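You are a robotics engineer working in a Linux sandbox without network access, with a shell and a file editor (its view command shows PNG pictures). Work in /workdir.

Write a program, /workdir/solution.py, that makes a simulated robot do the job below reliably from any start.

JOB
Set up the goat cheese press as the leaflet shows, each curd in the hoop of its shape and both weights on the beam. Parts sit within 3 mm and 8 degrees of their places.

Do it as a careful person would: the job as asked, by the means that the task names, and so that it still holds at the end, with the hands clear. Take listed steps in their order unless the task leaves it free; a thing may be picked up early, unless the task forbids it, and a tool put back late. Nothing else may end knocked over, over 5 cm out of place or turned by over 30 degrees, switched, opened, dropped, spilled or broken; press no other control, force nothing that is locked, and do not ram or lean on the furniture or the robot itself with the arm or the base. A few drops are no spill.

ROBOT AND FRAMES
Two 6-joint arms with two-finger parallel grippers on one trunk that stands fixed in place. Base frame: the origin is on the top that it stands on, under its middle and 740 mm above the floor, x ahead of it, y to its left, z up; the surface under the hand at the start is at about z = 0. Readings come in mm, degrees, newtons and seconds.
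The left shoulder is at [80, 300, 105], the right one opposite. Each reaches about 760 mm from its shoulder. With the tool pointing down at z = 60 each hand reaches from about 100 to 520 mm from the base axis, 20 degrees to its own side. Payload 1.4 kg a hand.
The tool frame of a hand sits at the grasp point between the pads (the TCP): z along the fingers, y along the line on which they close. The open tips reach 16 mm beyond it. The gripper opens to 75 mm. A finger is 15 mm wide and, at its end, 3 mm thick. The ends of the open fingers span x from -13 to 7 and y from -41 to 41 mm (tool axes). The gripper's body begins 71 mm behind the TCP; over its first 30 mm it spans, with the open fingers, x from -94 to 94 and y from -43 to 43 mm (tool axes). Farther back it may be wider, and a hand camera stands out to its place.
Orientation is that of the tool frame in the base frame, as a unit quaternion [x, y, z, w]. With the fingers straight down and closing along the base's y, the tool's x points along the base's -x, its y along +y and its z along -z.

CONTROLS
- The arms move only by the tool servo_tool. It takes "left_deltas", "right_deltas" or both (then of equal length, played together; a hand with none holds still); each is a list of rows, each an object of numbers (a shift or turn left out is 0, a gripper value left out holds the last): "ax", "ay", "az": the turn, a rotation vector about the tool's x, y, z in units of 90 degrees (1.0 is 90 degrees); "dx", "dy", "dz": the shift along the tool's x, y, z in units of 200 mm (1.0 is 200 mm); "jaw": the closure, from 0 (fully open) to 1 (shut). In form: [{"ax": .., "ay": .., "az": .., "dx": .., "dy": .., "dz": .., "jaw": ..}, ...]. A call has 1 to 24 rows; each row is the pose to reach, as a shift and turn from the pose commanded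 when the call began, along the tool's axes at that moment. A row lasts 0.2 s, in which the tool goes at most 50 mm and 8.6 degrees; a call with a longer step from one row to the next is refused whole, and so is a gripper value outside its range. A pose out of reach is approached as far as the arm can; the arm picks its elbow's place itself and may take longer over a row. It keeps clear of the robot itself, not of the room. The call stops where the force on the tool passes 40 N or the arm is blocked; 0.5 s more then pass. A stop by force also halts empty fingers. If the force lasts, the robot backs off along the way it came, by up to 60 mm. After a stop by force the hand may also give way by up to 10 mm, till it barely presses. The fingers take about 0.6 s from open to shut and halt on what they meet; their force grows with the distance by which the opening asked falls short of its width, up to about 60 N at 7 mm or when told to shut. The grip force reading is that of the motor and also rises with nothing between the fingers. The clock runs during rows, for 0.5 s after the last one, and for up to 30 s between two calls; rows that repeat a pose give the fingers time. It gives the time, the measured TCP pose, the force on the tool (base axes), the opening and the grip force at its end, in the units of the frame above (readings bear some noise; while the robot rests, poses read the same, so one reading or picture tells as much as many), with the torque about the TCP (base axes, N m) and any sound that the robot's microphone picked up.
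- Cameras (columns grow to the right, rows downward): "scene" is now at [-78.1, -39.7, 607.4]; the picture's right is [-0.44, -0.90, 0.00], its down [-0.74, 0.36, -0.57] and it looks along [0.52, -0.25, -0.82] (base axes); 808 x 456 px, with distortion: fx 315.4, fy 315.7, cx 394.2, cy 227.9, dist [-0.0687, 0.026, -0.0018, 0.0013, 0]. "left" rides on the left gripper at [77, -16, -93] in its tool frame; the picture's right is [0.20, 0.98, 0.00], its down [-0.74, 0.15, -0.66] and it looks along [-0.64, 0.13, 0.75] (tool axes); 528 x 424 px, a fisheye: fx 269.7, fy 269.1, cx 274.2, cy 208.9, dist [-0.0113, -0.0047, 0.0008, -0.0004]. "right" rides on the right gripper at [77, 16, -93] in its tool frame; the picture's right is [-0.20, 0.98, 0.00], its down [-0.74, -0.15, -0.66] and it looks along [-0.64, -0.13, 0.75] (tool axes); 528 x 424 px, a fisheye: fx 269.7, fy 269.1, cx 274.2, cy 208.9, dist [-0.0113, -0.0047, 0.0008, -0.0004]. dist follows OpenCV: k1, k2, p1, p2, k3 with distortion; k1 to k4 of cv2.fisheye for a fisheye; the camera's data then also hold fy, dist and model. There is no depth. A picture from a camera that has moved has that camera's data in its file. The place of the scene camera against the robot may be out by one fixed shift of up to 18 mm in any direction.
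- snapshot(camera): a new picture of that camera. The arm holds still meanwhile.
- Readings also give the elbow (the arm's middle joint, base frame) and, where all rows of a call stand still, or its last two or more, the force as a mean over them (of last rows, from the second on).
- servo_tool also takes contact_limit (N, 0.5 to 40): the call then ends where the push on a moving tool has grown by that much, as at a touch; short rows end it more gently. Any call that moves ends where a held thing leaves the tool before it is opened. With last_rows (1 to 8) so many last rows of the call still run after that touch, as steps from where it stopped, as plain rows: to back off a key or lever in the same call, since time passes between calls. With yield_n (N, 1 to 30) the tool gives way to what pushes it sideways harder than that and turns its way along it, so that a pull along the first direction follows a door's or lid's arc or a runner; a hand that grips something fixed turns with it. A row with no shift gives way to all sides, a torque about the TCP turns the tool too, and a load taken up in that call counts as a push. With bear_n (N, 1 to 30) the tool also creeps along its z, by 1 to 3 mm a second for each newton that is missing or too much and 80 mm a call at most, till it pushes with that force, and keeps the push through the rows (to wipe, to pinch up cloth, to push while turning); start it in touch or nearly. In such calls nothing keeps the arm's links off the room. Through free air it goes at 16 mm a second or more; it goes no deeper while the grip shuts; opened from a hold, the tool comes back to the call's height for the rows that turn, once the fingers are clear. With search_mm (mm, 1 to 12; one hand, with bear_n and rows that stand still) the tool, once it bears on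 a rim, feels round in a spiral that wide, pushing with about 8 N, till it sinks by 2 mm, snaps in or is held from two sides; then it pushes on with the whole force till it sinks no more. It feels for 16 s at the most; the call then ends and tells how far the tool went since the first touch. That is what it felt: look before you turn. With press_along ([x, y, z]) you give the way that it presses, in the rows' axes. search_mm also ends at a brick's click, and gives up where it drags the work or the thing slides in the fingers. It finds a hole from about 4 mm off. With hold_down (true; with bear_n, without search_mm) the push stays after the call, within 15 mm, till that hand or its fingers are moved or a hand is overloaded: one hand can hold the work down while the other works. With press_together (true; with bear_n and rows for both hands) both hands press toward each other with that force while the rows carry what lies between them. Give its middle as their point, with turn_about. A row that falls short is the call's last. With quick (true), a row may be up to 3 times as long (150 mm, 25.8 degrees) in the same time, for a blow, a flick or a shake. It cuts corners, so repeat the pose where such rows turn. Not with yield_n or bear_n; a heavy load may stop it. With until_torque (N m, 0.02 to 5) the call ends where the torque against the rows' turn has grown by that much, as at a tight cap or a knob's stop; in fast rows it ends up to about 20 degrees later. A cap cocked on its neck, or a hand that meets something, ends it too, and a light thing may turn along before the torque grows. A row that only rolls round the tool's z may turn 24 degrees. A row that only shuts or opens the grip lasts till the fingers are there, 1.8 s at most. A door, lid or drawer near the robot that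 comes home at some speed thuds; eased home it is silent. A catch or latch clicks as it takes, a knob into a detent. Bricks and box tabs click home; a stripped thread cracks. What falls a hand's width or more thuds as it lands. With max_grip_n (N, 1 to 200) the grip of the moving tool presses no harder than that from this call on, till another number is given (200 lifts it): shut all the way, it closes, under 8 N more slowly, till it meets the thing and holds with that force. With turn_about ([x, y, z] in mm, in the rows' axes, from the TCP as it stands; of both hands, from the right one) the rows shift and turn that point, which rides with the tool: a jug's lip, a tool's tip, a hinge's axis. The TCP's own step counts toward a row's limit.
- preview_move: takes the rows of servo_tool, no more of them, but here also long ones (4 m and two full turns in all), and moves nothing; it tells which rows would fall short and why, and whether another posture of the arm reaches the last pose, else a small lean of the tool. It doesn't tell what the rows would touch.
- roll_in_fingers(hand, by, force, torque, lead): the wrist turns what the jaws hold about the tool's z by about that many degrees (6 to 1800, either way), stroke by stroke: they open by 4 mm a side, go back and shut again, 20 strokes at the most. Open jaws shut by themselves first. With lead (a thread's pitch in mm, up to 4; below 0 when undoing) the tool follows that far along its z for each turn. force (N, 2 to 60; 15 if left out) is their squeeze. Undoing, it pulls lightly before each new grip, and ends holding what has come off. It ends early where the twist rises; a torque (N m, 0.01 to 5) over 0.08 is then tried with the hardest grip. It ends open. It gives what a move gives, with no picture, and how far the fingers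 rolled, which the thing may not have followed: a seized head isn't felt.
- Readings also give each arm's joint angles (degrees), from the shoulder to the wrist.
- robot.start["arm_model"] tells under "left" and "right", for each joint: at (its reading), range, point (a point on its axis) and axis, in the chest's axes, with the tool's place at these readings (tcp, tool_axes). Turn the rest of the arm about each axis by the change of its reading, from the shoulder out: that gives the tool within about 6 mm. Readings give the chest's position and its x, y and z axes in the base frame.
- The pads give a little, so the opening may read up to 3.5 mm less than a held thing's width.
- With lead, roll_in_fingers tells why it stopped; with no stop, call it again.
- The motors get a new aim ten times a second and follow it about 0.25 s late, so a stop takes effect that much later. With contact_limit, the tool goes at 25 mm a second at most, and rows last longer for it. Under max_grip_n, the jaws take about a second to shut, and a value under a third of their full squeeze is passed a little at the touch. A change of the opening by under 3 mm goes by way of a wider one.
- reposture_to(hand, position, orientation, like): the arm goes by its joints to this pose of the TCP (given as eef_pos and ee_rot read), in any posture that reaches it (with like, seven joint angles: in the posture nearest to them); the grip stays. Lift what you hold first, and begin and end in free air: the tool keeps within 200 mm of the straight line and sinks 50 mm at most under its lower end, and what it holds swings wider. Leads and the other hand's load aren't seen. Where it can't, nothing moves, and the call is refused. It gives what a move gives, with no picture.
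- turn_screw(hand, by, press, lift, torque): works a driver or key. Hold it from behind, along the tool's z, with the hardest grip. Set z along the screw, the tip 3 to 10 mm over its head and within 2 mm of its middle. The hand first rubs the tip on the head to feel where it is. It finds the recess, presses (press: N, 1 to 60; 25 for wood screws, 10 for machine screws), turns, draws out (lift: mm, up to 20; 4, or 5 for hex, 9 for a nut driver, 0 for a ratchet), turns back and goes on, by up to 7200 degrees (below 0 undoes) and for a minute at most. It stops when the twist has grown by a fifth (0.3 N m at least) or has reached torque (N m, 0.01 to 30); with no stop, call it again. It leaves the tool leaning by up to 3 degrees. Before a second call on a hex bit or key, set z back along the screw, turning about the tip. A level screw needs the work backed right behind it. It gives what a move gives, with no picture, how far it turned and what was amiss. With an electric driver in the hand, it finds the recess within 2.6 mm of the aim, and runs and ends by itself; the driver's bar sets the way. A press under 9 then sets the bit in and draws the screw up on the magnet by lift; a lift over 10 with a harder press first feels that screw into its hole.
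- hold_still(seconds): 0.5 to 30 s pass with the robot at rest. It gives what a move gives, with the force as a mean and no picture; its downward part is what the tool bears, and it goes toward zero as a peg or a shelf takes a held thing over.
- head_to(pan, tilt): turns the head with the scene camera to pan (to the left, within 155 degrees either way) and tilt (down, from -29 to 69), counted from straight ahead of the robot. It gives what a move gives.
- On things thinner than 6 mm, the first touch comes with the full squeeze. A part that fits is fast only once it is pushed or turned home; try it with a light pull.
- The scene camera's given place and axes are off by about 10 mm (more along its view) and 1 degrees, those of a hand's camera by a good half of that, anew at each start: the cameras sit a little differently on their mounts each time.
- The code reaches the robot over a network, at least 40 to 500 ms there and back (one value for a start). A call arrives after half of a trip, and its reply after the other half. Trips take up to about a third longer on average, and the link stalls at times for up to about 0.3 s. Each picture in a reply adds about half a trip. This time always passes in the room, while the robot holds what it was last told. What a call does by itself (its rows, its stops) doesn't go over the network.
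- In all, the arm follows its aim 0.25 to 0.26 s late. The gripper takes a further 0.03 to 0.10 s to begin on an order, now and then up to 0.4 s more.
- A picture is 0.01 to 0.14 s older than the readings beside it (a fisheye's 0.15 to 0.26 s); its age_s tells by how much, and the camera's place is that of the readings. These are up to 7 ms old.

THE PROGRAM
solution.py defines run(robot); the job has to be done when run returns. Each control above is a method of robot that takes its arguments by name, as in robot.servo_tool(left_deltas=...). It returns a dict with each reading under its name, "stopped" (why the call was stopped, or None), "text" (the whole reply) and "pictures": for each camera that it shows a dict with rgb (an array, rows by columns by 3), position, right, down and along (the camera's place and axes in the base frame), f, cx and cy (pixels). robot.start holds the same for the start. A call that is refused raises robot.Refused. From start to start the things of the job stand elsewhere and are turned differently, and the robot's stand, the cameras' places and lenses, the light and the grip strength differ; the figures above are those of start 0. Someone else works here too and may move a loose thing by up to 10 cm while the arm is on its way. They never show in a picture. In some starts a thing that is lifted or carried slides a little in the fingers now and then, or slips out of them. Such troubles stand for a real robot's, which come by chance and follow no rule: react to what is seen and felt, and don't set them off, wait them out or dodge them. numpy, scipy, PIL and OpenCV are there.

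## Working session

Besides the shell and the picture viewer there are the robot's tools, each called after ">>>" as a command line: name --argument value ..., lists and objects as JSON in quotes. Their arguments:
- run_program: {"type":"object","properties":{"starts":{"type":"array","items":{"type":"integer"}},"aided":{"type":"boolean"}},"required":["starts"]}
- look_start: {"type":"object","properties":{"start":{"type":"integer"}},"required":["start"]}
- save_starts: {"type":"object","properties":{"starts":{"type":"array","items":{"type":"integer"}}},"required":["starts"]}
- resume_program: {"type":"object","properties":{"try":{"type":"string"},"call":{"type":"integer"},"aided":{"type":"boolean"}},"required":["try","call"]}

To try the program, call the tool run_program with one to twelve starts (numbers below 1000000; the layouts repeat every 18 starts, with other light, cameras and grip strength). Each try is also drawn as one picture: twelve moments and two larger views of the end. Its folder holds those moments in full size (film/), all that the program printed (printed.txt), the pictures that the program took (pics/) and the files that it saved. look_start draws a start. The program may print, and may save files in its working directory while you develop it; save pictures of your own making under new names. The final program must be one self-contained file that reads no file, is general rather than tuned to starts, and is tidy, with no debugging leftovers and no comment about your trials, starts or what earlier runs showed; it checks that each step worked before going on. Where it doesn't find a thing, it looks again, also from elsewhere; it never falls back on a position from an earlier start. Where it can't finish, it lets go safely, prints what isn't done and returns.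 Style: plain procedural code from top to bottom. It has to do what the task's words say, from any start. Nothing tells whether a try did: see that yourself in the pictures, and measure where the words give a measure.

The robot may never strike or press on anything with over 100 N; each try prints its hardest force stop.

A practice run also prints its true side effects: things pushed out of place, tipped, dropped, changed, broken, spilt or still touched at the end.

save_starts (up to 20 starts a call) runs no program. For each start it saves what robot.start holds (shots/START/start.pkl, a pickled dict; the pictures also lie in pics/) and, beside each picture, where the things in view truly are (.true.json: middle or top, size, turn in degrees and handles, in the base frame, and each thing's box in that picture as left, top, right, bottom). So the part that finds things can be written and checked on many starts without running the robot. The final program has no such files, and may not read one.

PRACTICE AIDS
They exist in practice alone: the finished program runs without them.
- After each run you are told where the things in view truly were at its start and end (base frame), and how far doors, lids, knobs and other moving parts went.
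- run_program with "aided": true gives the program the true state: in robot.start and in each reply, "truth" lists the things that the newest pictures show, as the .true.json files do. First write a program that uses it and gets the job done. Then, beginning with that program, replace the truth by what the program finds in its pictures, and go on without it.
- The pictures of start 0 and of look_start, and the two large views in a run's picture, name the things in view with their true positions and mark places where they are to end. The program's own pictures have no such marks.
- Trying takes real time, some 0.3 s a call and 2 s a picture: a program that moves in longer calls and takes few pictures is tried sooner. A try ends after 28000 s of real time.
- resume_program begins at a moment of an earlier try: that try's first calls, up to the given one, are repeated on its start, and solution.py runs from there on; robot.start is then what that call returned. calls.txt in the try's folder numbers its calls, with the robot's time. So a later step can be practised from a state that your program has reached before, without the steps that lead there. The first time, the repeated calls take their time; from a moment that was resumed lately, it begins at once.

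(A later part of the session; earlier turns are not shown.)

```bash
cd /workdir/dev; cat p2_see.py
```

```text
from p1_geom import *


# ---------------------------------------------------------------- pictures and edges

def view_of(picture):
    """A picture made ready for matching."""
    view = {key: picture[key] for key in ('f', 'fy', 'cx', 'cy', 'dist')}
    view['image'] = cv2.GaussianBlur(picture['rgb'].astype(np.float32), (0, 0), 0.6)
    view['soft'] = cv2.GaussianBlur(np.log(view['image'] + 8), (0, 0), 1.2)
    axes = np.array([picture['right'], picture['down'], picture['along']]).T
    view['given'] = pose(turn(turn_of(axes)), picture['position'])
    return view


def project(view, X):
    """The fisheye's pixels of points in the camera's frame."""
    d, r = view['dist'], np.hypot(X[..., 0], X[..., 1]) + 1e-9
    t = np.arctan2(r, X[..., 2])
    scale = t * np.polyval([d[3], d[2], d[1], d[0], 1], t * t) / r
    return np.stack([view['f'] * X[..., 0] * scale + view['cx'], view['fy'] * X[..., 1] * scale + view['cy']], -1)


def in_picture(view, X):
    uv, size = project(view, X), np.array(view['image'].shape[1::-1])
    return (unit(X)[..., 2] > 0.52) & ((uv > 3) & (uv < size - 4)).all(-1)


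def sample(image, uv):
    return cv2.remap(image, uv.astype(np.float32), None, cv2.INTER_LINEAR, borderMode=cv2.BORDER_REPLICATE)


def camera_pose(W):
    return tool_pose(W) @ W['mount']


def shade(upward):
    """How bright a face is, by how far it looks up."""
    return 0.62 + np.where(upward > 0, 0.38, 0.3) * upward


def through(planes, points, ways):
    """Where lines enter and leave a convex solid, and by which face they leave it."""
    slope = ways @ planes[:, :3].T
    at = -(points @ planes[:, :3].T + planes[:, 3]) / np.where(np.abs(slope) < 1e-9, 1e-9, slope)
    exits = np.where(slope > -1e-9, at, 1e6)
    return np.where(slope > -1e-9, -1e6, at).max(1), exits.min(1), exits.argmin(1)


def bodies(W, but=None):
    """Everything that can hide a thing, as (model, pose)."""
    found = [(MODELS[name], part_pose(W, name)) for name in W['poses'] if name not in W['missing'] and name != but]
    return found + [(gripper_model(W['opening']), tool_pose(W))]


def cast(things, points, eye, own=None):
    """Tells which points are hidden from the eye, and the colour of what lies behind each.

    Rims other than those of the points' own model count as a little thicker and higher."""
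    ways, lengths = unit(eye - points), np.linalg.norm(eye - points, axis=1)
    nearest, colours = np.full(len(points), -1e4), np.ones((len(points), 3))
    for model, T in things:
        middle = T[:3, 3] + T[:3, 2] * model['height'] / 2
        near = np.flatnonzero(np.linalg.norm(np.cross(middle - points, ways), axis=1)
                              < np.hypot(model['radius'], model['height'] / 2))
        local, way = carry(inverse(T), points[near]), ways[near] @ T[:3, :3]
        for solid in model['solids'] if len(near) else []:
            grown = np.array([0, 0, 0, 1.6 * (solid['hole'] is not None and model is not own)])
            enter, leave, face = through(solid['planes'] - grown, local, way)
            upward = solid['planes'][face, 2]
            if solid['hole'] is not None:
                hole_enter, hole_leave, _ = through(solid['hole'] + grown, local, way)
                inside = (hole_leave >= leave) & (hole_enter < leave)
                leave, upward = np.where(inside, hole_enter, leave), np.where(inside, -0.5, upward)
            hit = (np.minimum(leave, lengths[near]) > enter) & (leave > nearest[near])
            nearest[near[hit]] = leave[hit]
            colours[near[hit]] = np.outer(shade(upward[hit]), solid['colour'])
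    return nearest > 0.3, colours


def model_edges(model, eye):
    """Edge points that face the eye: places, tangents and the colours on both sides (nan: background)."""
    points, tangents, below, above, colour = np.split(model['rings'], 5, axis=1)
    facing = [(unit(eye - points) * normals).sum(1, keepdims=True) for normals in (below, above)]
    sides = [np.where(f > 0, shade(normals[:, 2:]) * colour, np.nan) for f, normals in zip(facing, (below, above))]
    rows = [np.hstack([points, tangents] + sides)[np.maximum(*facing)[:, 0] > 0.06]]
    for places, normals, heights, colour in model['walls']:
        f = ((eye[:2] - places) * normals).sum(1)
        g = np.roll(f, -1)
        for i in np.flatnonzero((f > 0) != (g > 0)):
            at = places[i] + (places[(i + 1) % len(f)] - places[i]) * f[i] / (f[i] - g[i])
            rest = np.r_[0, 0, 1 if f[i] > 0 else -1, [np.nan] * 3, shade(0) * np.array(colour)]
            rows.append([np.r_[at, z, rest] for z in heights])
    return np.split(np.vstack(rows), 4, axis=1)


def at_ends(points, tangents):
    """Which edge points lie on the ends of a long part."""
    return (np.abs(tangents[:, 1]) > 0.95) & (np.abs(points[:, 0]) > 100)


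def visible_edges(W, view, name, seen_as):
    """The edges of a part that show when it has the pose seen_as in the camera, and their share of all.

    Blue parts are told by their tint alone, which shadows leave as it is. The plain board has no share
    in a picture that shows neither of its ends."""
    camera, model = camera_pose(W), MODELS[name]
    model = model.get('sunk', model) if name in W['seated'] else model
    points, tangents, first, second = model_edges(model, inverse(seen_as)[:3, 3])
    T, eye = camera @ seen_as, camera[:3, 3]
    own = cast([(model, T)], carry(T, points), eye, model)[0]
    keep = ~own & in_picture(view, carry(seen_as, points))
    hidden, behind = cast(bodies(W, name) + [(model, T)], carry(T, points[keep]), eye, model)
    first, second = (np.where(np.isnan(side[keep]), behind, side[keep]) for side in (first, second))
    contrast, by_tint = (second - first) / (first + second) * 2, model['shade'] == 'blue'
    contrast -= contrast.mean(1, keepdims=True) * by_tint
    good = ~hidden & (np.linalg.norm(contrast, axis=1) > 0.2)
    points, tangents, share = points[keep][good], tangents[keep][good], (~hidden).sum() / max((~own).sum(), 1)
    share *= name != 'board' or at_ends(points, tangents).sum() >= 8
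    return dict(points=points, tangents=tangents, contrast=contrast[good], lenience=0.5, by_tint=by_tint, share=share)


def edge_slopes(view, edges, seen_as):
    """Pixels and normals of edge points, and how they move along these with a nudge of their part."""
    X = carry(seen_as, edges['points'])
    uv = project(view, X)
    moves = (project(view, X[:, None] + 0.01 * seen_as[:3, :3].T) - uv[:, None]) / 0.01
    along = unit(np.einsum('nij,ni->nj', moves, edges['tangents']))
    normals = along[:, ::-1] * [1, -1]
    slopes = np.einsum('nij,nj->ni', moves, normals)
    return uv, normals, np.hstack([slopes, np.cross(edges['points'], slopes)])


def response(rise, edges):
    """How well changes of colour answer to those expected. Shadow and gloss may reverse the brightness."""
    expected = unit(edges['contrast'])
    reversal = np.maximum(-rise.mean(-1) * expected.sum(-1), 0)
    return (rise * expected).sum(-1) + (1 + edges['lenience']) * reversal


def measure_edges(view, edges, uv, normals, reach):
    """How far along its normal each edge lies in the picture, and how strong it is there.

    Blur lets the bright side of an edge grow, which is taken off."""
    s = np.arange(-reach - 0.75, reach + 0.76, 0.25)
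    lines, side = uv[:, None] + normals[:, None] * s[:, None], normals[:, None, ::-1] * [1, -1]
    profile = sum(sample(view['image'], lines + side * k) for k in (-1, 0, 1)) / 3
    usual = (profile[:, 6:] + profile[:, :-6]) / 2 if edges['by_tint'] else profile.mean(1, keepdims=True)
    rise = (profile[:, 6:] - profile[:, :-6]) / (usual + 8)
    answer, s = response(rise.swapaxes(0, 1), edges).T, s[4:-4]
    before, here, after = answer[:, :-2], answer[:, 1:-1], answer[:, 2:]
    peaks = np.where((here >= after) & (here > before), here, 0)
    best = np.arange(len(uv)), (peaks * np.exp(-(s / reach) ** 2)).argmax(1)
    a, b, c = before[best], here[best], after[best]
    between = np.clip((a - c) / np.minimum(a - 2 * b + c, -1e-9), -1, 1) / 8
    growth = (2.6 if edges['by_tint'] else 0.27) * rise[:, 1:-1][best].mean(1)
    return s[best[1]] + between + growth, np.maximum(peaks[best], 0)


def coarse_step(view, edges, seen_as, prior):
    """Searches a grid over the directions in which the pose is too uncertain for edges to be followed."""
    few = {key: edges[key][::len(edges['points']) // 90 + 1] for key in ('points', 'tangents', 'contrast')}
    few['lenience'] = 0
    uv, normals, slopes = edge_slopes(view, few, seen_as)
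    root = np.linalg.cholesky(prior)
    pixels, directions = np.linalg.eigh(root.T @ slopes.T @ slopes @ root / len(uv))
    pixels = np.sqrt(np.maximum(pixels, 0))
    if pixels.max() < 0.6:
        return np.zeros(6)
    spacing = 1.2
    while np.prod(2 * (3 * pixels // spacing) + 1) > 12000:
        spacing *= 1.1
    ticks = [np.arange(-(3 * p // spacing), 3 * p // spacing + 1) * spacing / max(p, 1e-6) for p in pixels]
    grid = np.stack(np.meshgrid(*ticks), -1).reshape(-1, 6)
    grid = grid[(grid ** 2).sum(1) < 12]
    steps = grid @ (root @ directions).T
    uv = project(view, carry(seen_as @ nudge(steps), few['points']))
    wide = normals * max(1.3, 0.7 * spacing)
    rise = response(sample(view['soft'], uv + wide) - sample(view['soft'], uv - wide), few)
    return steps[(np.clip(rise, -0.1, 0.3).mean(1) - 0.002 * (grid ** 2).sum(1)).argmax()]


def follow_edges(view, edges, seen_as, prior, step, reaches):
    """Nudges a pose till its edges lie on those of the picture.

    Gives the nudge, the information in the edges and the share of them that fit. The sides of a long
    part fit wherever it lies along them, so its ends have to fit as well."""
    for reach in reaches:
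        uv, normals, slopes = edge_slopes(view, edges, seen_as @ nudge(step))
        offsets, strength = measure_edges(view, edges, uv, normals, reach)
        change = np.zeros(6)
        for _ in range(4):
            misfit = offsets - slopes @ change
            weights = np.clip(strength / 0.2, 0, 1) / (1 + (misfit * 3 / reach) ** 2) / 0.7 ** 2
            information = slopes.T @ (slopes * weights[:, None])
            change = np.linalg.solve(np.eye(6) + prior @ information, prior @ slopes.T @ (weights * offsets) - step)
        step = step_of(nudge(step) @ nudge(change))
    expected = np.minimum(np.linalg.norm(edges['contrast'], axis=1), 1)
    fits = (np.abs(misfit) < 1.1) & (strength > 0.03 + 0.08 * expected)
    ends = at_ends(edges['points'], edges['tangents'])
    support = np.average(fits, weights=expected)
    if ends.sum() >= 8:
        support = min(support, np.average(fits[ends], weights=expected[ends]) + 0.35)
    return step, information, support


# ---------------------------------------------------------------- the filter

CAL, PLAY = slice(0, CAL_SIZE), slice(CAL_SIZE, CAL_SIZE + 6)
SLOTS = {name: slice(PLAY.stop + 6 * i, PLAY.stop + 6 * i + 6) for i, name in enumerate(NAMES)}
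STATE_SIZE = PLAY.stop + 6 * len(NAMES)
PLAY_SPREAD = spread(0.7, 0.2)
FREE, LEANING = spread([60, 60, 0.2], [0.1, 0.1, 30]), spread([60, 60, 4], [7, 7, 30])
GOOD_FIT, SURE_FIT = 0.68, 0.76


def adjoint(T):
    """Carries a nudge of the frame T into the frame in which T is given."""
    R = T[:3, :3]
    return np.block([[R, np.cross(T[:3, 3], R.T).T], [0 * R, R]])


def loosened(W, slot, deviations):
    """A copy of the state in which one pose has this uncertainty and no tie to the rest."""
    cov = W['cov'].copy()
    cov[slot, :] = cov[:, slot] = 0
    cov[slot, slot] = np.diag(deviations ** 2)
    return {**W, 'cov': cov}


def is_known(W, name):
    return name in W['poses'] and name not in W['missing']


def with_part(W, name, T, deviations):
    return {**loosened(W, SLOTS[name], deviations), 'poses': {**W['poses'], name: T}, 'missing': W['missing'] - {name}}


def shaken(W, slot, deviations):
    """A copy of the state in which one pose may have changed by this much."""
    cov = W['cov'].copy()
    cov[slot, slot] += np.diag(deviations ** 2)
    return {**W, 'cov': cov}


def slid(W, shift, angle):
    """A copy of the state in which the held part may have slid and turned between the pads."""
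    cov, slot = W['cov'].copy(), SLOTS[W['held']]
    about = adjoint(inverse(W['poses'][W['held']]) @ pose(np.eye(3), PINCH))
    fall = np.r_[tool_pose(W)[2, :3] * [shift, 0, shift], 0, 0, 0]
    rest = np.diag(spread([shift / 3, shift / 8, shift / 3], [angle / 2, angle, angle / 3]) ** 2)
    cov[slot, slot] += about @ (np.outer(fall, fall) + rest) @ about.T
    return {**W, 'cov': cov}


def advanced(W, change):
    return {**W, 'cal': W['cal'] + change[CAL], 'play': W['play'] + change[PLAY],
            'poses': {name: T @ nudge(change[SLOTS[name]]) for name, T in W['poses'].items()}}


def pose_in_camera(W, name):
    return inverse(camera_pose(W)) @ part_pose(W, name)


def view_slopes(W, name):
    """How the pose of a part in the camera is nudged by each figure of the state."""
    camera = np.zeros((6, STATE_SIZE))
    if name != W['held']:
        camera[:, CAL] = calibration_slopes(W, W['reading'], W['mount'])
        camera[:, PLAY] = adjoint(inverse(W['mount']))
    slopes = -adjoint(inverse(pose_in_camera(W, name))) @ camera
    slopes[:, SLOTS[name]] = np.eye(6)
    return slopes


def sight_noise(seen_as, edges):
    """The error of a pose that blur and the model's own faults leave, however many edges show."""
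    middle = edges['points'].mean(0)
    sight = middle - inverse(seen_as)[:3, 3]
    blur = 0.1 + np.linalg.norm(sight) / 1200
    reach = np.maximum(edges['points'].std(0)[:2] * 1.4, 10)
    noise = np.diag(np.r_[[blur] * 3, blur / reach[::-1], blur / reach.max()] ** 2)
    noise[:3, :3] += np.outer(sight, sight) * (0.6 * blur / reach.max()) ** 2
    about = adjoint(pose(np.eye(3), middle))
    return about @ noise @ about.T


def match_part(W, view, name, window=None):
    """Fits one part to a picture. Gives the new state and how well it fits, or None if too little shows.

    A window (along x, along y, round z) keeps the search near the part's place in the picture."""
    seen_as = pose_in_camera(W, name)
    edges = visible_edges(W, view, name, seen_as)
    if len(edges['points']) < 14:
        return None
    slopes, noise = view_slopes(W, name), sight_noise(seen_as, edges)
    prior = near = slopes @ W['cov'] @ slopes.T + noise
    if window is not None:
        sight = edges['points'].mean(0) - inverse(seen_as)[:3, 3]
        across = np.eye(6)[[0, 1, 5]]
        across[:2, 2] = -sight[:2] / sight[2]
        near = np.linalg.inv(np.linalg.inv(prior) + across.T @ np.diag(np.power(window, -2.0)) @ across)
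    step, _, support = follow_edges(view, edges, seen_as, near, coarse_step(view, edges, seen_as, near), (3, 2.5))
    if support < SURE_FIT and window is None:
        other, _, other_support = follow_edges(view, edges, seen_as, near, np.zeros(6), (3, 2.5))
        step = other if other_support > support else step
    edges = visible_edges(W, view, name, seen_as @ nudge(step))
    if len(edges['points']) < 14:
        return None
    step, information, support = follow_edges(view, edges, seen_as, prior, step, (2.5, 2, 2))
    pull, ties = np.linalg.solve(prior, step), W['cov'] @ slopes.T
    goal, new = seen_as @ nudge(step - noise @ pull), advanced(W, ties @ pull)
    for _ in range(2 if np.abs(step[:3]).max() > 2 else 0):
        new = advanced(new, ties @ np.linalg.solve(prior, step_of(inverse(pose_in_camera(new, name)) @ goal)))
    cov = W['cov'] - ties @ np.linalg.solve(np.eye(6) + information @ prior, information) @ ties.T
    new['cov'] = (cov + cov.T) / 2
    return dict(state=new, support=support, surprise=step @ pull, share=edges['share'], count=len(edges['points']),
                seen_as=seen_as @ nudge(step))


def convincing(match):
    return match is not None and match['support'] > GOOD_FIT and match['surprise'] < 22


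def fit_mount(W, view):
    """Finds how the camera sits on the hand from the outline of the open fingers."""
    rows = []
    for side in (1, -1):
        for i, (a, b, count) in enumerate(FINGER_EDGES):
            points = (np.linspace(a, b, count) + [0, W['opening'] / 2, 0]) * [1, side, 1]
            way = unit(np.subtract(b, a)) * [1, side, 1] if count > 1 else np.array([0, -side, 0])
            rows.append(np.c_[points, np.tile(way * side * (1 if i < 2 else -1), (count, 1))])
    points, tangents = np.split(np.vstack(rows), 2, axis=1)
    edges = dict(points=points, tangents=tangents, contrast=np.ones_like(points), lenience=-1, by_tint=False)
    seen_as, across = inverse(W['given mount']), adjoint(W['given mount'])
    prior = across @ np.diag(spread(5, 0.6) ** 2) @ across.T
    step = coarse_step(view, edges, seen_as, prior)
    step, _, support = follow_edges(view, edges, seen_as, prior, step, (6, 4, 3, 2, 2))
    return inverse(seen_as @ nudge(step)), support


# ---------------------------------------------------------------- finding parts

AREA, CELL = np.array([[-20.0, -880.0], [800.0, 300.0]]), 2.5
CELLS = np.stack(np.meshgrid(*[np.arange(a, b, CELL) for a, b in AREA.T]), -1)


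def ground_height(W, places, but=()):
    """The height of the highest known thing over each place of the table."""
    heights = np.zeros(len(places))
    for name in set(W['poses']) - W['missing'] - {W['held'], *but}:
        T = W['poses'][name]
        local = carry(inverse(T), np.c_[places, 0 * heights])
        for solid in MODELS[name]['solids']:
            if name != 'tray' or solid['hole'] is None:
                enter, leave, _ = through(solid['planes'], local, np.tile(T[2, :3], (len(places), 1)))
                heights = np.where(leave > enter, np.maximum(heights, leave), heights)
    return heights


def floor_under(W, name, places):
    """The height of the ground for a part at each place, without the part itself and what it carries."""
    riders = {'base': W['seated'], 'board': [shape + ' curd' for shape in SHAPES]}
    return ground_height(W, places, [name, *riders.get(name, [])])


def table_colour(W, view):
    places = CELLS[::10, ::10].reshape(-1, 2)
    points = np.c_[places, 0 * places[:, 0]][(np.abs(places - [320, -280]) < [240, 440]).all(1)]
    camera = camera_pose(W)
    points = points[in_picture(view, carry(inverse(camera), points))]
    points = points[~cast(bodies(W), points, camera[:3, 3])[0]]
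    if len(points) < 20:
        return None
    return np.median(sample(view['image'], project(view, carry(inverse(camera), points))[None])[0], axis=0)


def likeness_map(W, view, colour, height):
    """How much each cell of a level plane at this height looks like a top face of this colour."""
    X = carry(inverse(camera_pose(W)), np.dstack([CELLS, np.full(CELLS.shape[:2], height)]))
    off = np.log((sample(view['image'], project(view, X)) + 2) / (view['table'] * colour + 2))
    bright = off.mean(2)
    tint = ((off - bright[..., None]) ** 2).sum(2)
    return (np.exp(-tint / 0.05 - (bright / 0.42) ** 2) * in_picture(view, X)).astype(np.float32)


def template(model, yaw):
    """A kernel that answers to the part's top face: positive on it, negative round it."""
    shape, offset, _ = model['top_face']
    half = int((np.hypot(*shape[:2]) + 10) / CELL)

    def filled(grown):
        points = outline(shape, offset + grown, (32,) if shape[2] is None else (9, 9, 4))[0]
        if shape[2] == 0:
            points = np.array([(1, 1), (-1, 1), (-1, -1), (1, -1)]) * (np.array(shape[:2]) + grown)
        fine = (points @ turn(UP * yaw)[:2, :2].T / CELL + half + 0.5) * 3 - 0.5
        image = cv2.fillConvexPoly(np.zeros((6 * half + 3,) * 2, np.float32), np.int32(fine * 16), 1, shift=4)
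        return cv2.resize(image, (2 * half + 1,) * 2, interpolation=cv2.INTER_AREA)
    if model['shade'] == 'rim':
        on, off = filled(1.5) - filled(-1.5), filled(7) - filled(3) + filled(-3) - filled(-7)
    else:
        on, off = filled(0) - filled(-14), filled(8) - filled(1)
    return on / on.sum() - off / off.sum()


def leaflet_candidates(W, view):
    """Poses, best first, at which the leaflet may face the robot: there its margin outshines what lies round it."""
    points, tangents, _, face, _ = np.split(MODELS['leaflet']['rings'][1::3], 5, axis=1)
    sides = points + np.cross(tangents, face) * np.array([-5, 6])[:, None, None]
    places, to_camera = CELLS[::3, ::3].reshape(-1, 2), inverse(camera_pose(W))
    places = places[(places[:, 0] > 400) & (np.abs(places[:, 1]) < 400)]
    brightness, best = view['soft'].mean(2), []
    for yaw in np.arange(-130, -49, 2.5) * DEG:
        X = carry(to_camera @ pose(turn(UP * yaw), np.c_[places, 0 * places[:, 0]]), sides.reshape(-1, 3))
        inside, outside = np.split(sample(brightness, project(view, X)), 2, axis=1)
        scores = (np.clip(inside - outside, -0.1, 0.3) * in_picture(view, X[:, len(points):])).mean(1)
        best.append((scores.max(), upright(*places[scores.argmax()], 0, yaw)))
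    return [T for _, T in sorted(best, key=lambda entry: -entry[0])[:3]]


def candidates(W, view, name, floor):
    """Poses, best first, at which a part may stand on a floor of this height."""
    if name == 'leaflet':
        return leaflet_candidates(W, view)
    model = MODELS[name]
    likeness = likeness_map(W, view, model['colour'], floor + model['top_face'][2])
    period = min(model['symmetry'], np.pi)
    yaws = np.linspace(0, period, max(1, int(period * model['radius'] / 9)), endpoint=False) - period
    best, best_yaw = np.zeros_like(likeness), np.zeros_like(likeness)
    for yaw in yaws:
        score = cv2.filter2D(likeness, -1, template(model, yaw), borderType=cv2.BORDER_CONSTANT)
        best_yaw[score > best] = yaw
        best = np.maximum(best, score)
    peaks = (best > 0.13) & (best == cv2.dilate(best, np.ones((13, 13))))
    places, scores, yaws = CELLS[peaks], best[peaks], best_yaw[peaks]
    free = np.abs(floor_under(W, name, places) - floor) < 3
    camera = camera_pose(W)
    tops = np.c_[places, np.full(len(places), floor + model['top_face'][2])]
    free &= ~cast(bodies(W), tops, camera[:3, 3])[0] | (model['radius'] > 100)
    poses = [upright(*places[i], floor, yaws[i]) for i in np.argsort(-scores) if free[i]][:3]
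    others = {'tray': [upright(0, 0, 0, np.pi)], 'board': [upright(-35, 0, 0), upright(35, 0, 0)]}
    return poses + [T @ other for T in poses for other in others.get(name, [])]


def standing_where_seen(W, name, seen_as, floor):
    """The upright pose on a floor that lies on the same line of sight as seen_as."""
    camera, half = camera_pose(W), MODELS[name]['top_face'][2]
    T = camera @ seen_as
    sight = T[:3, 3] + T[:3, 2] * half - camera[:3, 3]
    return upright(*(camera[:3, 3] + sight * (floor + half - camera[2, 3]) / sight[2])[:2], floor, yaw_of(T))


def floors_for(W, name):
    """The heights on which a part may stand: at first that of its store, later all round its last place."""
    if name.endswith('curd') and not is_known(W, 'board'):
        return []
    if name not in W['poses']:
        return [BOARD_TOP, 0] if name.endswith('curd') else [0]
    places = CELLS[::3, ::3].reshape(-1, 2)
    places = places[np.linalg.norm(places - W['poses'][name][:2, 3], axis=1) < 110]
    heights, counts = np.unique(floor_under(W, name, places).round(), return_counts=True)
    return [0] if name in ('base', 'board') else sorted({0, *heights[counts > 12]})


def find_parts(W, view, names):
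    """Looks all over the picture for parts whose places aren't known. The best matches are taken first."""
    view['table'] = table_colour(W, view)
    found = []
    for name in names if view['table'] is not None else []:
        radius = MODELS[name]['radius']
        window = (max(3, radius / 12), 3, np.clip(300 / radius, 1.5, 8) * DEG)
        least_support, least_share = (0.9, 0.4) if name == 'leaflet' else (SURE_FIT, 0.55)
        for floor in floors_for(W, name):
            for T in candidates(W, view, name, floor):
                for doubt in (FREE, LEANING) if name in W['dropped'] else (FREE,):
                    match = match_part(with_part(W, name, T, doubt), view, name, window)
                    if convincing(match) and match['support'] > least_support and match['share'] > least_share:
                        merit = match['support'] - 0.04 * (doubt is LEANING)
                        found.append((merit, name, match['seen_as'], floor, doubt))
    for _, name, seen_as, floor, doubt in sorted(found, key=lambda entry: -entry[0]):
        T = standing_where_seen(W, name, seen_as, floor) if doubt is FREE else camera_pose(W) @ seen_as
        if not is_known(W, name) and floor_under(W, name, T[None, :2, 3])[0] < floor + 3:
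            match = match_part(with_part(W, name, T, doubt), view, name, (1, 1, DEG))
            W = match['state'] if convincing(match) else W
    return W


def follow_parts(W, view):
    """Updates the state from all known parts in a picture. Gives it with each part's match."""
    counts = {name: len(visible_edges(W, view, name, pose_in_camera(W, name))['points'])
              for name in W['poses'] if is_known(W, name)}
    waiting, matches = sorted((name for name in counts if counts[name] > 20), key=counts.get, reverse=True), {}
    for _ in range(2):
        before = len(waiting)
        for name in list(waiting):
            matches[name] = match_part(W, view, name)
            if convincing(matches[name]):
                W = matches[name]['state']
                waiting.remove(name)
        if len(waiting) == before:
            break
    return W, matches
```

```bash
cd /workdir/dev; cat p3_plan.py
```

```text
from p2_see import *


# ---------------------------------------------------------------- room and reach

def hand_pose(position, heading, tilt):
    """The tool with level closing line, its camera side away from the heading and its fingers tilted to it."""
    heading, tilt = np.broadcast_arrays(heading, tilt)
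    return pose(turn(heading[..., None] * UP) @ turn(tilt[..., None] * [0, -1, 0]) @ TOOL_DOWN, position)


def gaps_to_things(W, points, radii, but, steep):
    """Distances of balls from the table and the things on it. Height above a thing counts steep times."""
    steep = np.broadcast_to(steep, len(points))
    gaps = (points[:, 2] - radii) * steep
    for name, T in W['poses'].items():
        if name == W['held'] or name in but:
            continue
        model, local = MODELS[name], carry(inverse(T), points)
        near = np.flatnonzero((np.hypot(*local[:, :2].T) < model['radius'] + 45 + radii)
                              & (local[:, 2] < model['height'] + 45 + radii))
        for solid in model['solids']:
            out = local[near] @ solid['planes'][:, :3].T + solid['planes'][:, 3] + 0.4
            side, over = out[:, :-2].max(1), out[:, -2:].max(1)
            if solid['hole'] is not None:
                side = np.maximum(side, 0.4 - (local[near] @ solid['hole'][:, :3].T + solid['hole'][:, 3]).max(1))
            gap = np.hypot(np.maximum(side, 0), np.maximum(over, 0)) + np.minimum(np.maximum(side, over), 0)
            gaps[near] = np.minimum(gaps[near], np.maximum(gap - radii[near], (over - radii[near]) * steep[near]))
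    return gaps


def gaps_to_segment(points, a, b):
    along = np.clip(((points - a) * (b - a)).sum(-1) / ((b - a) ** 2).sum(-1), 0, 1)
    return np.linalg.norm(points - a - along[..., None] * (b - a), axis=-1)


def clearance(W, tools, opening, but=(), steep=1, load=None):
    """How far hand, arm and load keep from all things and from the robot, for each tool pose."""
    balls = gripper_balls(opening)
    hand = carry(tools, balls[:, :3])
    shoulder, elbow, joint, wrist = np.moveaxis(forward(W['arm'], joints_for(W['arm'], tools)[0])[1], 1, 0)
    own = np.minimum.reduce([gaps_to_segment(hand, W['arm']['foot'], W['arm']['foot'] + UP * 40) - 84,
                             gaps_to_segment(hand, shoulder[:, None], elbow[:, None]) - 50,
                             np.hypot(hand[..., 0], hand[..., 1]) - 60]) - balls[:, 3]
    forearm = [joint + (elbow - joint) * k for k in (0, 0.2, 0.4, 0.6)]
    upper_arm = [shoulder + (elbow - shoulder) * k for k in (0.5, 0.7, 0.87, 1)]
    points = [hand, np.stack([wrist] + forearm + upper_arm, 1)]
    radii = [balls[:, 3], [36] * 5 + [55, 68, 78, 74]]
    if load is not None:
        points.append(carry(tools, load))
        radii.append(np.zeros(len(load)))
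        own = np.hstack([own, gaps_to_segment(points[-1], W['arm']['foot'], W['arm']['foot'] + UP * 100) - 48])
    points, radii = np.concatenate(points, 1), np.tile(np.concatenate(radii), len(tools))
    gaps = gaps_to_things(W, points.reshape(-1, 3), radii, but, np.where(radii < 3.5, steep, 1)).reshape(len(tools), -1)
    return np.minimum(gaps.min(1), own.min(1))


def load_points(W):
    return carry(W['poses'][W['held']], MODELS[W['held']]['skin']) if W['held'] else None


def leaned_to_reach(W, tools, room=2.5 * DEG, pivot=np.zeros(3), axis=None):
    """Tool poses leaned outward as little as brings them within reach, and the leans (inf: no lean does).

    They turn about a pivot in the tool frame, round the given axis or else square to the way out."""
    tools, leaned = tools.copy(), np.full(len(tools), np.inf)
    axes = np.cross(unit((tools[:, :3, 3] - W['arm']['foot']) * [1, 1, 0]), UP)
    axes = axes if axis is None else np.sign(axes @ axis)[:, None] * axis
    for leans in np.split(np.r_[0:10:0.5, 10:61] * DEG, [1, 26]):
        todo = np.flatnonzero(np.isinf(leaned))
        if len(todo):
            turns = turn((axes[todo, None] * leans[:, None]).reshape(-1, 3)).reshape(len(todo), -1, 3, 3)
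            about = (tools[todo] @ pose(np.eye(3), pivot))[:, None]
            tries = pose(turns @ about[..., :3, :3], about[..., :3, 3]) @ pose(np.eye(3), -pivot)
            fits = joints_to_read(W, tries)[1] > np.broadcast_to(room, len(tools))[todo, None]
            tools[todo] = tries[np.arange(len(todo)), fits.argmax(1)]
            leaned[todo] = np.where(fits.any(1), leans[fits.argmax(1)], np.inf)
    return tools, leaned


# ---------------------------------------------------------------- ways

def polar(W, T):
    """A tool pose as radius, bearing and height round the arm's foot, and three angles from straight down."""
    x, y, _ = T[:3, 3] - W['arm']['foot']
    bearing = np.arctan2(y, x)
    angles = Rotation.from_matrix(turn(-bearing * UP) @ T[:3, :3] @ TOOL_DOWN).as_euler('ZYX')
    return np.r_[np.hypot(x, y), bearing, T[2, 3], angles]


def from_polar(W, c):
    axes = turn(c[..., 1:2] * UP) @ Rotation.from_euler('ZYX', c[..., 3:]).as_matrix() @ TOOL_DOWN
    place = np.stack([c[..., 0] * np.cos(c[..., 1]), c[..., 0] * np.sin(c[..., 1]), c[..., 2]], -1)
    return pose(axes, place + W['arm']['foot'])


def leg_length(a, b):
    return np.linalg.norm((b - a) * [1, (a[0] + b[0]) / 2, 1, 130, 130, 130])


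def try_way(W, keys, opening, margin):
    """The poses along a way through key points, and by how much their clearance beats the margin."""
    legs = [np.linspace(a, b, int(leg_length(a, b) / 12) + 2)[1:] for a, b in zip(keys, keys[1:])]
    tools = from_polar(W, np.vstack([keys[:1]] + legs))
    gone = np.r_[0, np.cumsum(np.linalg.norm(np.diff(tools[:, :3, 3], axis=0), axis=1))]
    rooms = joints_to_read(W, tools[[0, -1]])[1] - 1e-4
    rooms = np.minimum(rooms[0] + np.sqrt(gone) * 0.4 * DEG, rooms[1] + np.sqrt(gone[-1] - gone) * 0.4 * DEG)
    tools, leans = leaned_to_reach(W, tools, np.minimum(rooms, 2.5 * DEG))
    if np.isinf(leans).any():
        return tools, -1e3
    gaps = clearance(W, tools, opening, load=load_points(W))
    needed = np.minimum(margin, np.minimum(gaps[0] + 0.15 * gone, gaps[-1] + 0.15 * (gone[-1] - gone)) - 1.5)
    return tools, (gaps - needed).min()


def lowered(W, tools, opening):
    """A way with a load, brought as far down as is free so that a slip does little harm, and its price."""
    feet = (tools @ W['poses'][W['held']])[:, 2, 3]
    lowest, waiting = feet.copy(), np.arange(1, len(tools) - 1)
    while len(waiting):
        lower = (np.ceil(lowest[waiting] / 8) - 1) * 8
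        tries = lifted(tools[waiting], (lower - feet[waiting])[:, None])
        free = (clearance(W, tries, opening, load=load_points(W)) > 18) & (joints_to_read(W, tries)[1] > DEG)
        waiting = waiting[free]
        lowest[waiting] = lower[free]
    turns = np.linalg.norm(step_of(inverse(tools[:-1]) @ tools[1:])[:, 3:], axis=1)
    steps = np.hypot(np.linalg.norm(np.diff(tools[:, :2, 3], axis=0), axis=1), 130 * turns)
    apart = np.abs(np.subtract.outer(*[np.r_[0, np.cumsum(steps)]] * 2))
    widened = np.where(apart < 55, lowest, 0).max(1)
    bridged = np.where(apart < 45, widened, np.inf).min(1)
    heights = np.minimum((bridged - 1.5 * apart).max(1), feet)
    lengths = np.hypot(steps, np.diff(heights))
    return lifted(tools, (heights - feet)[:, None])[np.r_[True, lengths > 0.01]], lengths @ np.maximum(heights[1:], 35)


def ways_over(W, a, up_a, up_b, b, height, goal):
    """Prices and key points of ways that rise from a to up_a, pass at a height and sink from up_b to b."""
    ways = [(0, [a, up_a, up_b, b])]
    for share in (0, 0.25, 0.5, 0.75, 1):
        for radius in (150, 190, 240, 300, 360, 420):
            via = np.r_[radius, a[1] + (b[1] - a[1]) * share, height, a[3:] + (b[3:] - a[3:]) * share]
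            ways.append((40, [a, up_a, via, up_b, b]))
    for radius in (170, 300, 360, 420):
        ways.append((80, [a, up_a, *[np.r_[radius, c[1], height, c[3:]] for c in (a, b)], up_b, b]))
    for side in (-125, 125) if W['held'] else ():
        beside = polar(W, pose(goal[:3, :3], goal[:3, 3] + (goal @ W['poses'][W['held']])[:3, 1] * side))
        beside[2] = up_b[2]
        ways.append((-60, [a, up_a, beside, up_b, b]))
    return ways


def ways_between(W, a, b, goal):
    """Key points of ways from a to b, those first that are short, and low with a load or high without.

    Last come those on which the hand leans far out, which bends the arm and so raises its elbow."""
    ways = [(0, [a, b])] if leg_length(a, b) < 70 else []
    low = min(a[2], b[2])
    for height in np.r_[low + np.array([20, 50, 75, 105]), 170, 195, 215] if W['held'] else (110, 150, 190, 215):
        ups = np.array([np.r_[c[:2], max(c[2], height), c[3:]] for c in (a, b)])
        leaned = [polar(W, T) for T in leaned_to_reach(W, from_polar(W, ups), 14 * DEG)[0]]
        for extra, (up_a, up_b) in [(0, ups), (1000, leaned)]:
            extra += 3 * height if W['held'] else -0.5 * height
            ways += [(price + extra, keys) for price, keys in ways_over(W, a, up_a, up_b, b, height, goal)]
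    return [keys for _, keys in sorted(ways, key=lambda way: way[0] + sum(map(leg_length, way[1], way[1][1:])))]


def plan_way(W, goal, opening):
    """Tool poses along a free way, or along the least tight one. None if there is none."""
    margin = 13 if W['held'] else 18
    free, tight = [], (None, 6 - margin)
    for keys in ways_between(W, polar(W, tool_pose(W)), polar(W, goal), goal):
        tools, spare = try_way(W, keys, opening, margin)
        if spare < 0:
            tight = max(tight, (tools, spare), key=lambda way: way[1])
        elif not W['held'] or len(keys) == 2:
            return tools
        else:
            free.append(lowered(W, tools, opening))
            if len(free) == 8:
                break
    return min(free, key=lambda way: way[1])[0] if free else tight[0]


def viewpoint(W, point, nearest=165):
    """A free tool pose, little turned from the present one, from which the camera looks steeply down on a point."""
    choices = np.arange(-180, 180, 20), (-15, 0, 15), nearest + np.arange(0, 180, 25)
    swing, tilt, distance = np.array(np.meshgrid(*choices)).reshape(3, -1)
    tools = hand_pose(np.zeros(3), yaw_of(tool_pose(W) @ pose(TOOL_DOWN, np.zeros(3))) + swing * DEG, tilt * DEG)
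    seen = carry(W['mount'], np.outer(distance, unit(np.array([0, -0.4, 1]))))
    tools[:, :3, 3] = point - np.einsum('nij,nj->ni', tools[:, :3, :3], seen)
    costs = np.abs(swing) / 40 + distance / 30 + tilt / 12 + 99 * (joints_to_read(W, tools)[1] < 3 * DEG)
    best = np.argsort(costs)[:120]
    return tools[best[(costs[best] + np.maximum(22 - clearance(W, tools[best], W['opening']), 0)).argmin()]]


# ---------------------------------------------------------------- grasps

# For each kind of part: how high over its foot the fingertips end, the squeeze in N, the gap
# on each side of it on the way in and on letting go, and how far it goes down into its seat while held.
GRIPS = {'tray': (6.5, 200, 7, 3.5, 8), 'plate': (7.6, 30, 7, 3.5, 4.5), 'hoop': (28.0, 20, 7, 3.5, 8),
         'curd': (14.0, 14, 8, 3.5, 12), 'follower': (19.0, 30, 9, 4, 12), 'beam': (2.8, 200, 8, 5, 41),
         'weight': (6.0, 200, 8, 4, 24)}
FINGERTIPS = np.array([(7, 0, 16.5), (-5, 0, 16)])
HOVER = 36.0


def kind_of(name):
    return name.split()[-1]


def holds_of(name):
    """Ways to hold a part: (place along its y, heading, width, height of the fingertips, drawback)."""
    kind, low = kind_of(name), GRIPS[kind_of(name)][0]
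    around = np.arange(24) * 15 * DEG
    if kind == 'tray':
        return [(y, heading, 4, low, 0) for y in (-48.3, 48.3) for heading in (0, np.pi)]
    if kind == 'beam':
        return [(0, heading, 48, low, 0) for heading in (0, np.pi)]
    if kind in ('weight', 'follower'):
        return [(0, heading, 54.7 if kind == 'weight' else 21.8, low, 0) for heading in around]
    a, b = np.array(SHAPES[name.split()[0]][:2]) - {'plate': 3.8, 'hoop': 0, 'curd': 4.4}[kind]
    if not name.startswith('oval'):
        return [(0, heading, 2 * a, low, 0) for heading in (around if name.startswith('round') else around[::6])]
    holds = []
    for heading in around[::6]:
        for skew in (0, -18 * DEG, 18 * DEG):
            width = 2 * np.hypot(a * np.sin(heading + skew), b * np.cos(heading + skew))
            drawback = 7 * (skew != 0) + 3 * (width > 55) + 6 * (width > 65)
            holds.append((0, heading + skew, round(width, 1), low, drawback))
    return holds


def grasps_of(name):
    """Tool poses in a part's frame with the fingers round it, the widths between them and their drawbacks."""
    y, heading, width, low, drawback, tilt = np.array(
        [(*hold, tilt) for hold in holds_of(name) for tilt in range(-20, 51, 5)]).T
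    tools = hand_pose(np.zeros(3), heading, tilt * DEG)
    tools[:, :3, 3] = -np.einsum('nij,nj->ni', tools[:, :3, :3], np.c_[0.5 + tilt / 30, 0 * tilt, 12 + 0 * tilt])
    tools[:, 1, 3] += y
    tools[:, 2, 3] += low - carry(tools, FINGERTIPS)[..., 2].min(1)
    return tools, width, drawback + 0.11 * np.abs(tilt)


def backed_off(tools, height):
    """Tool poses drawn back along the fingers till they have risen by height."""
    return pose(tools[..., :3, :3], tools[..., :3, 3] + tools[..., :3, 2] * height / tools[..., 2, 2:3])


def lifted(tools, height):
    return pose(tools[..., :3, :3], tools[..., :3, 3] + UP * height)


def ease(W, name, stages, opening):
    """How easy it is for the hand to pass through stages of poses; below 0 it can't.

    Poses like those at which something went wrong count less."""
    rounded = stages[0].reshape(-1, 16).round(2) + 0.0
    _, first, index = np.unique(rounded, axis=0, return_index=True, return_inverse=True)
    stages = [tools[first] for tools in stages]
    room = np.min([joints_to_read(W, tools)[1] for tools in stages], axis=0) / DEG
    scores, fit = np.full(len(room), -99.0), np.flatnonzero(room > 1)
    if len(fit):
        gap = np.min([clearance(W, tools[fit], opening, [name], 4) for tools in stages], axis=0)
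        twist = np.abs(joints_for(W['arm'], stages[0][fit])[0][:, 5]) / DEG
        merit = 6 * np.log(np.clip(gap, 1, 16)) + 3 * np.log(np.minimum(room[fit], 8)) + (120 - twist) / 80
        for failed in W['failed']:
            off = step_of(inverse(failed) @ stages[0][fit])
            alike = (np.linalg.norm(off[:, :3], axis=1) < 20) & (np.linalg.norm(off[:, 3:], axis=1) < 18 * DEG)
            merit *= np.where(alike, 0.6, 1)
        scores[fit] = np.where(gap > 1.5, merit, gap - 50)
    return scores[index.ravel()]


def ease_of_setting(W, name, tools, clear, width):
    """How easy it is to set a part down with the tool at these poses, coming from clear above."""
    highest = lifted(tools, (clear + 6) if kind_of(name) != 'beam' else 8)
    opening = min(width + 2 * GRIPS[kind_of(name)][3], 75)
    return ease(W, name, [tools, (tools + highest) / 2, highest, backed_off(tools, 15)], opening)


def choose_grasp(W, name, goals, clear):
    """The best grasp (in the part's frame) and its width for bringing a part to one of some poses, or None."""
    tools, widths, drawbacks = grasps_of(name)
    scores = -drawbacks
    for width in np.unique(widths):
        same = np.flatnonzero(widths == width)
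        picks = W['poses'][name] @ tools[same]
        stages = [picks, backed_off(picks, 18), backed_off(picks, HOVER), lifted(picks, 4)]
        taking = ease(W, name, stages, min(width + 2 * GRIPS[kind_of(name)][2], 75))
        scores[same] += np.where(taking > 0, taking, -1e3)
        same = same[taking > 0]
        if len(same):
            places = (goals[None] @ tools[same, None]).reshape(-1, 4, 4)
            setting = ease_of_setting(W, name, places, clear, width).reshape(len(same), -1).max(1)
            scores[same] += np.where(setting > 0, 1.5 * setting, -1e3)
    best = scores.argmax()
    return (tools[best], widths[best]) if scores[best] > -100 else None


def turned_alike(name, T):
    """All poses in which a part looks as it does at T."""
    period = MODELS[name]['symmetry'] or 15 * DEG
    return T @ pose(turn(np.outer(np.arange(0, 2 * np.pi - 1e-3, period), UP)), np.zeros(3))
```

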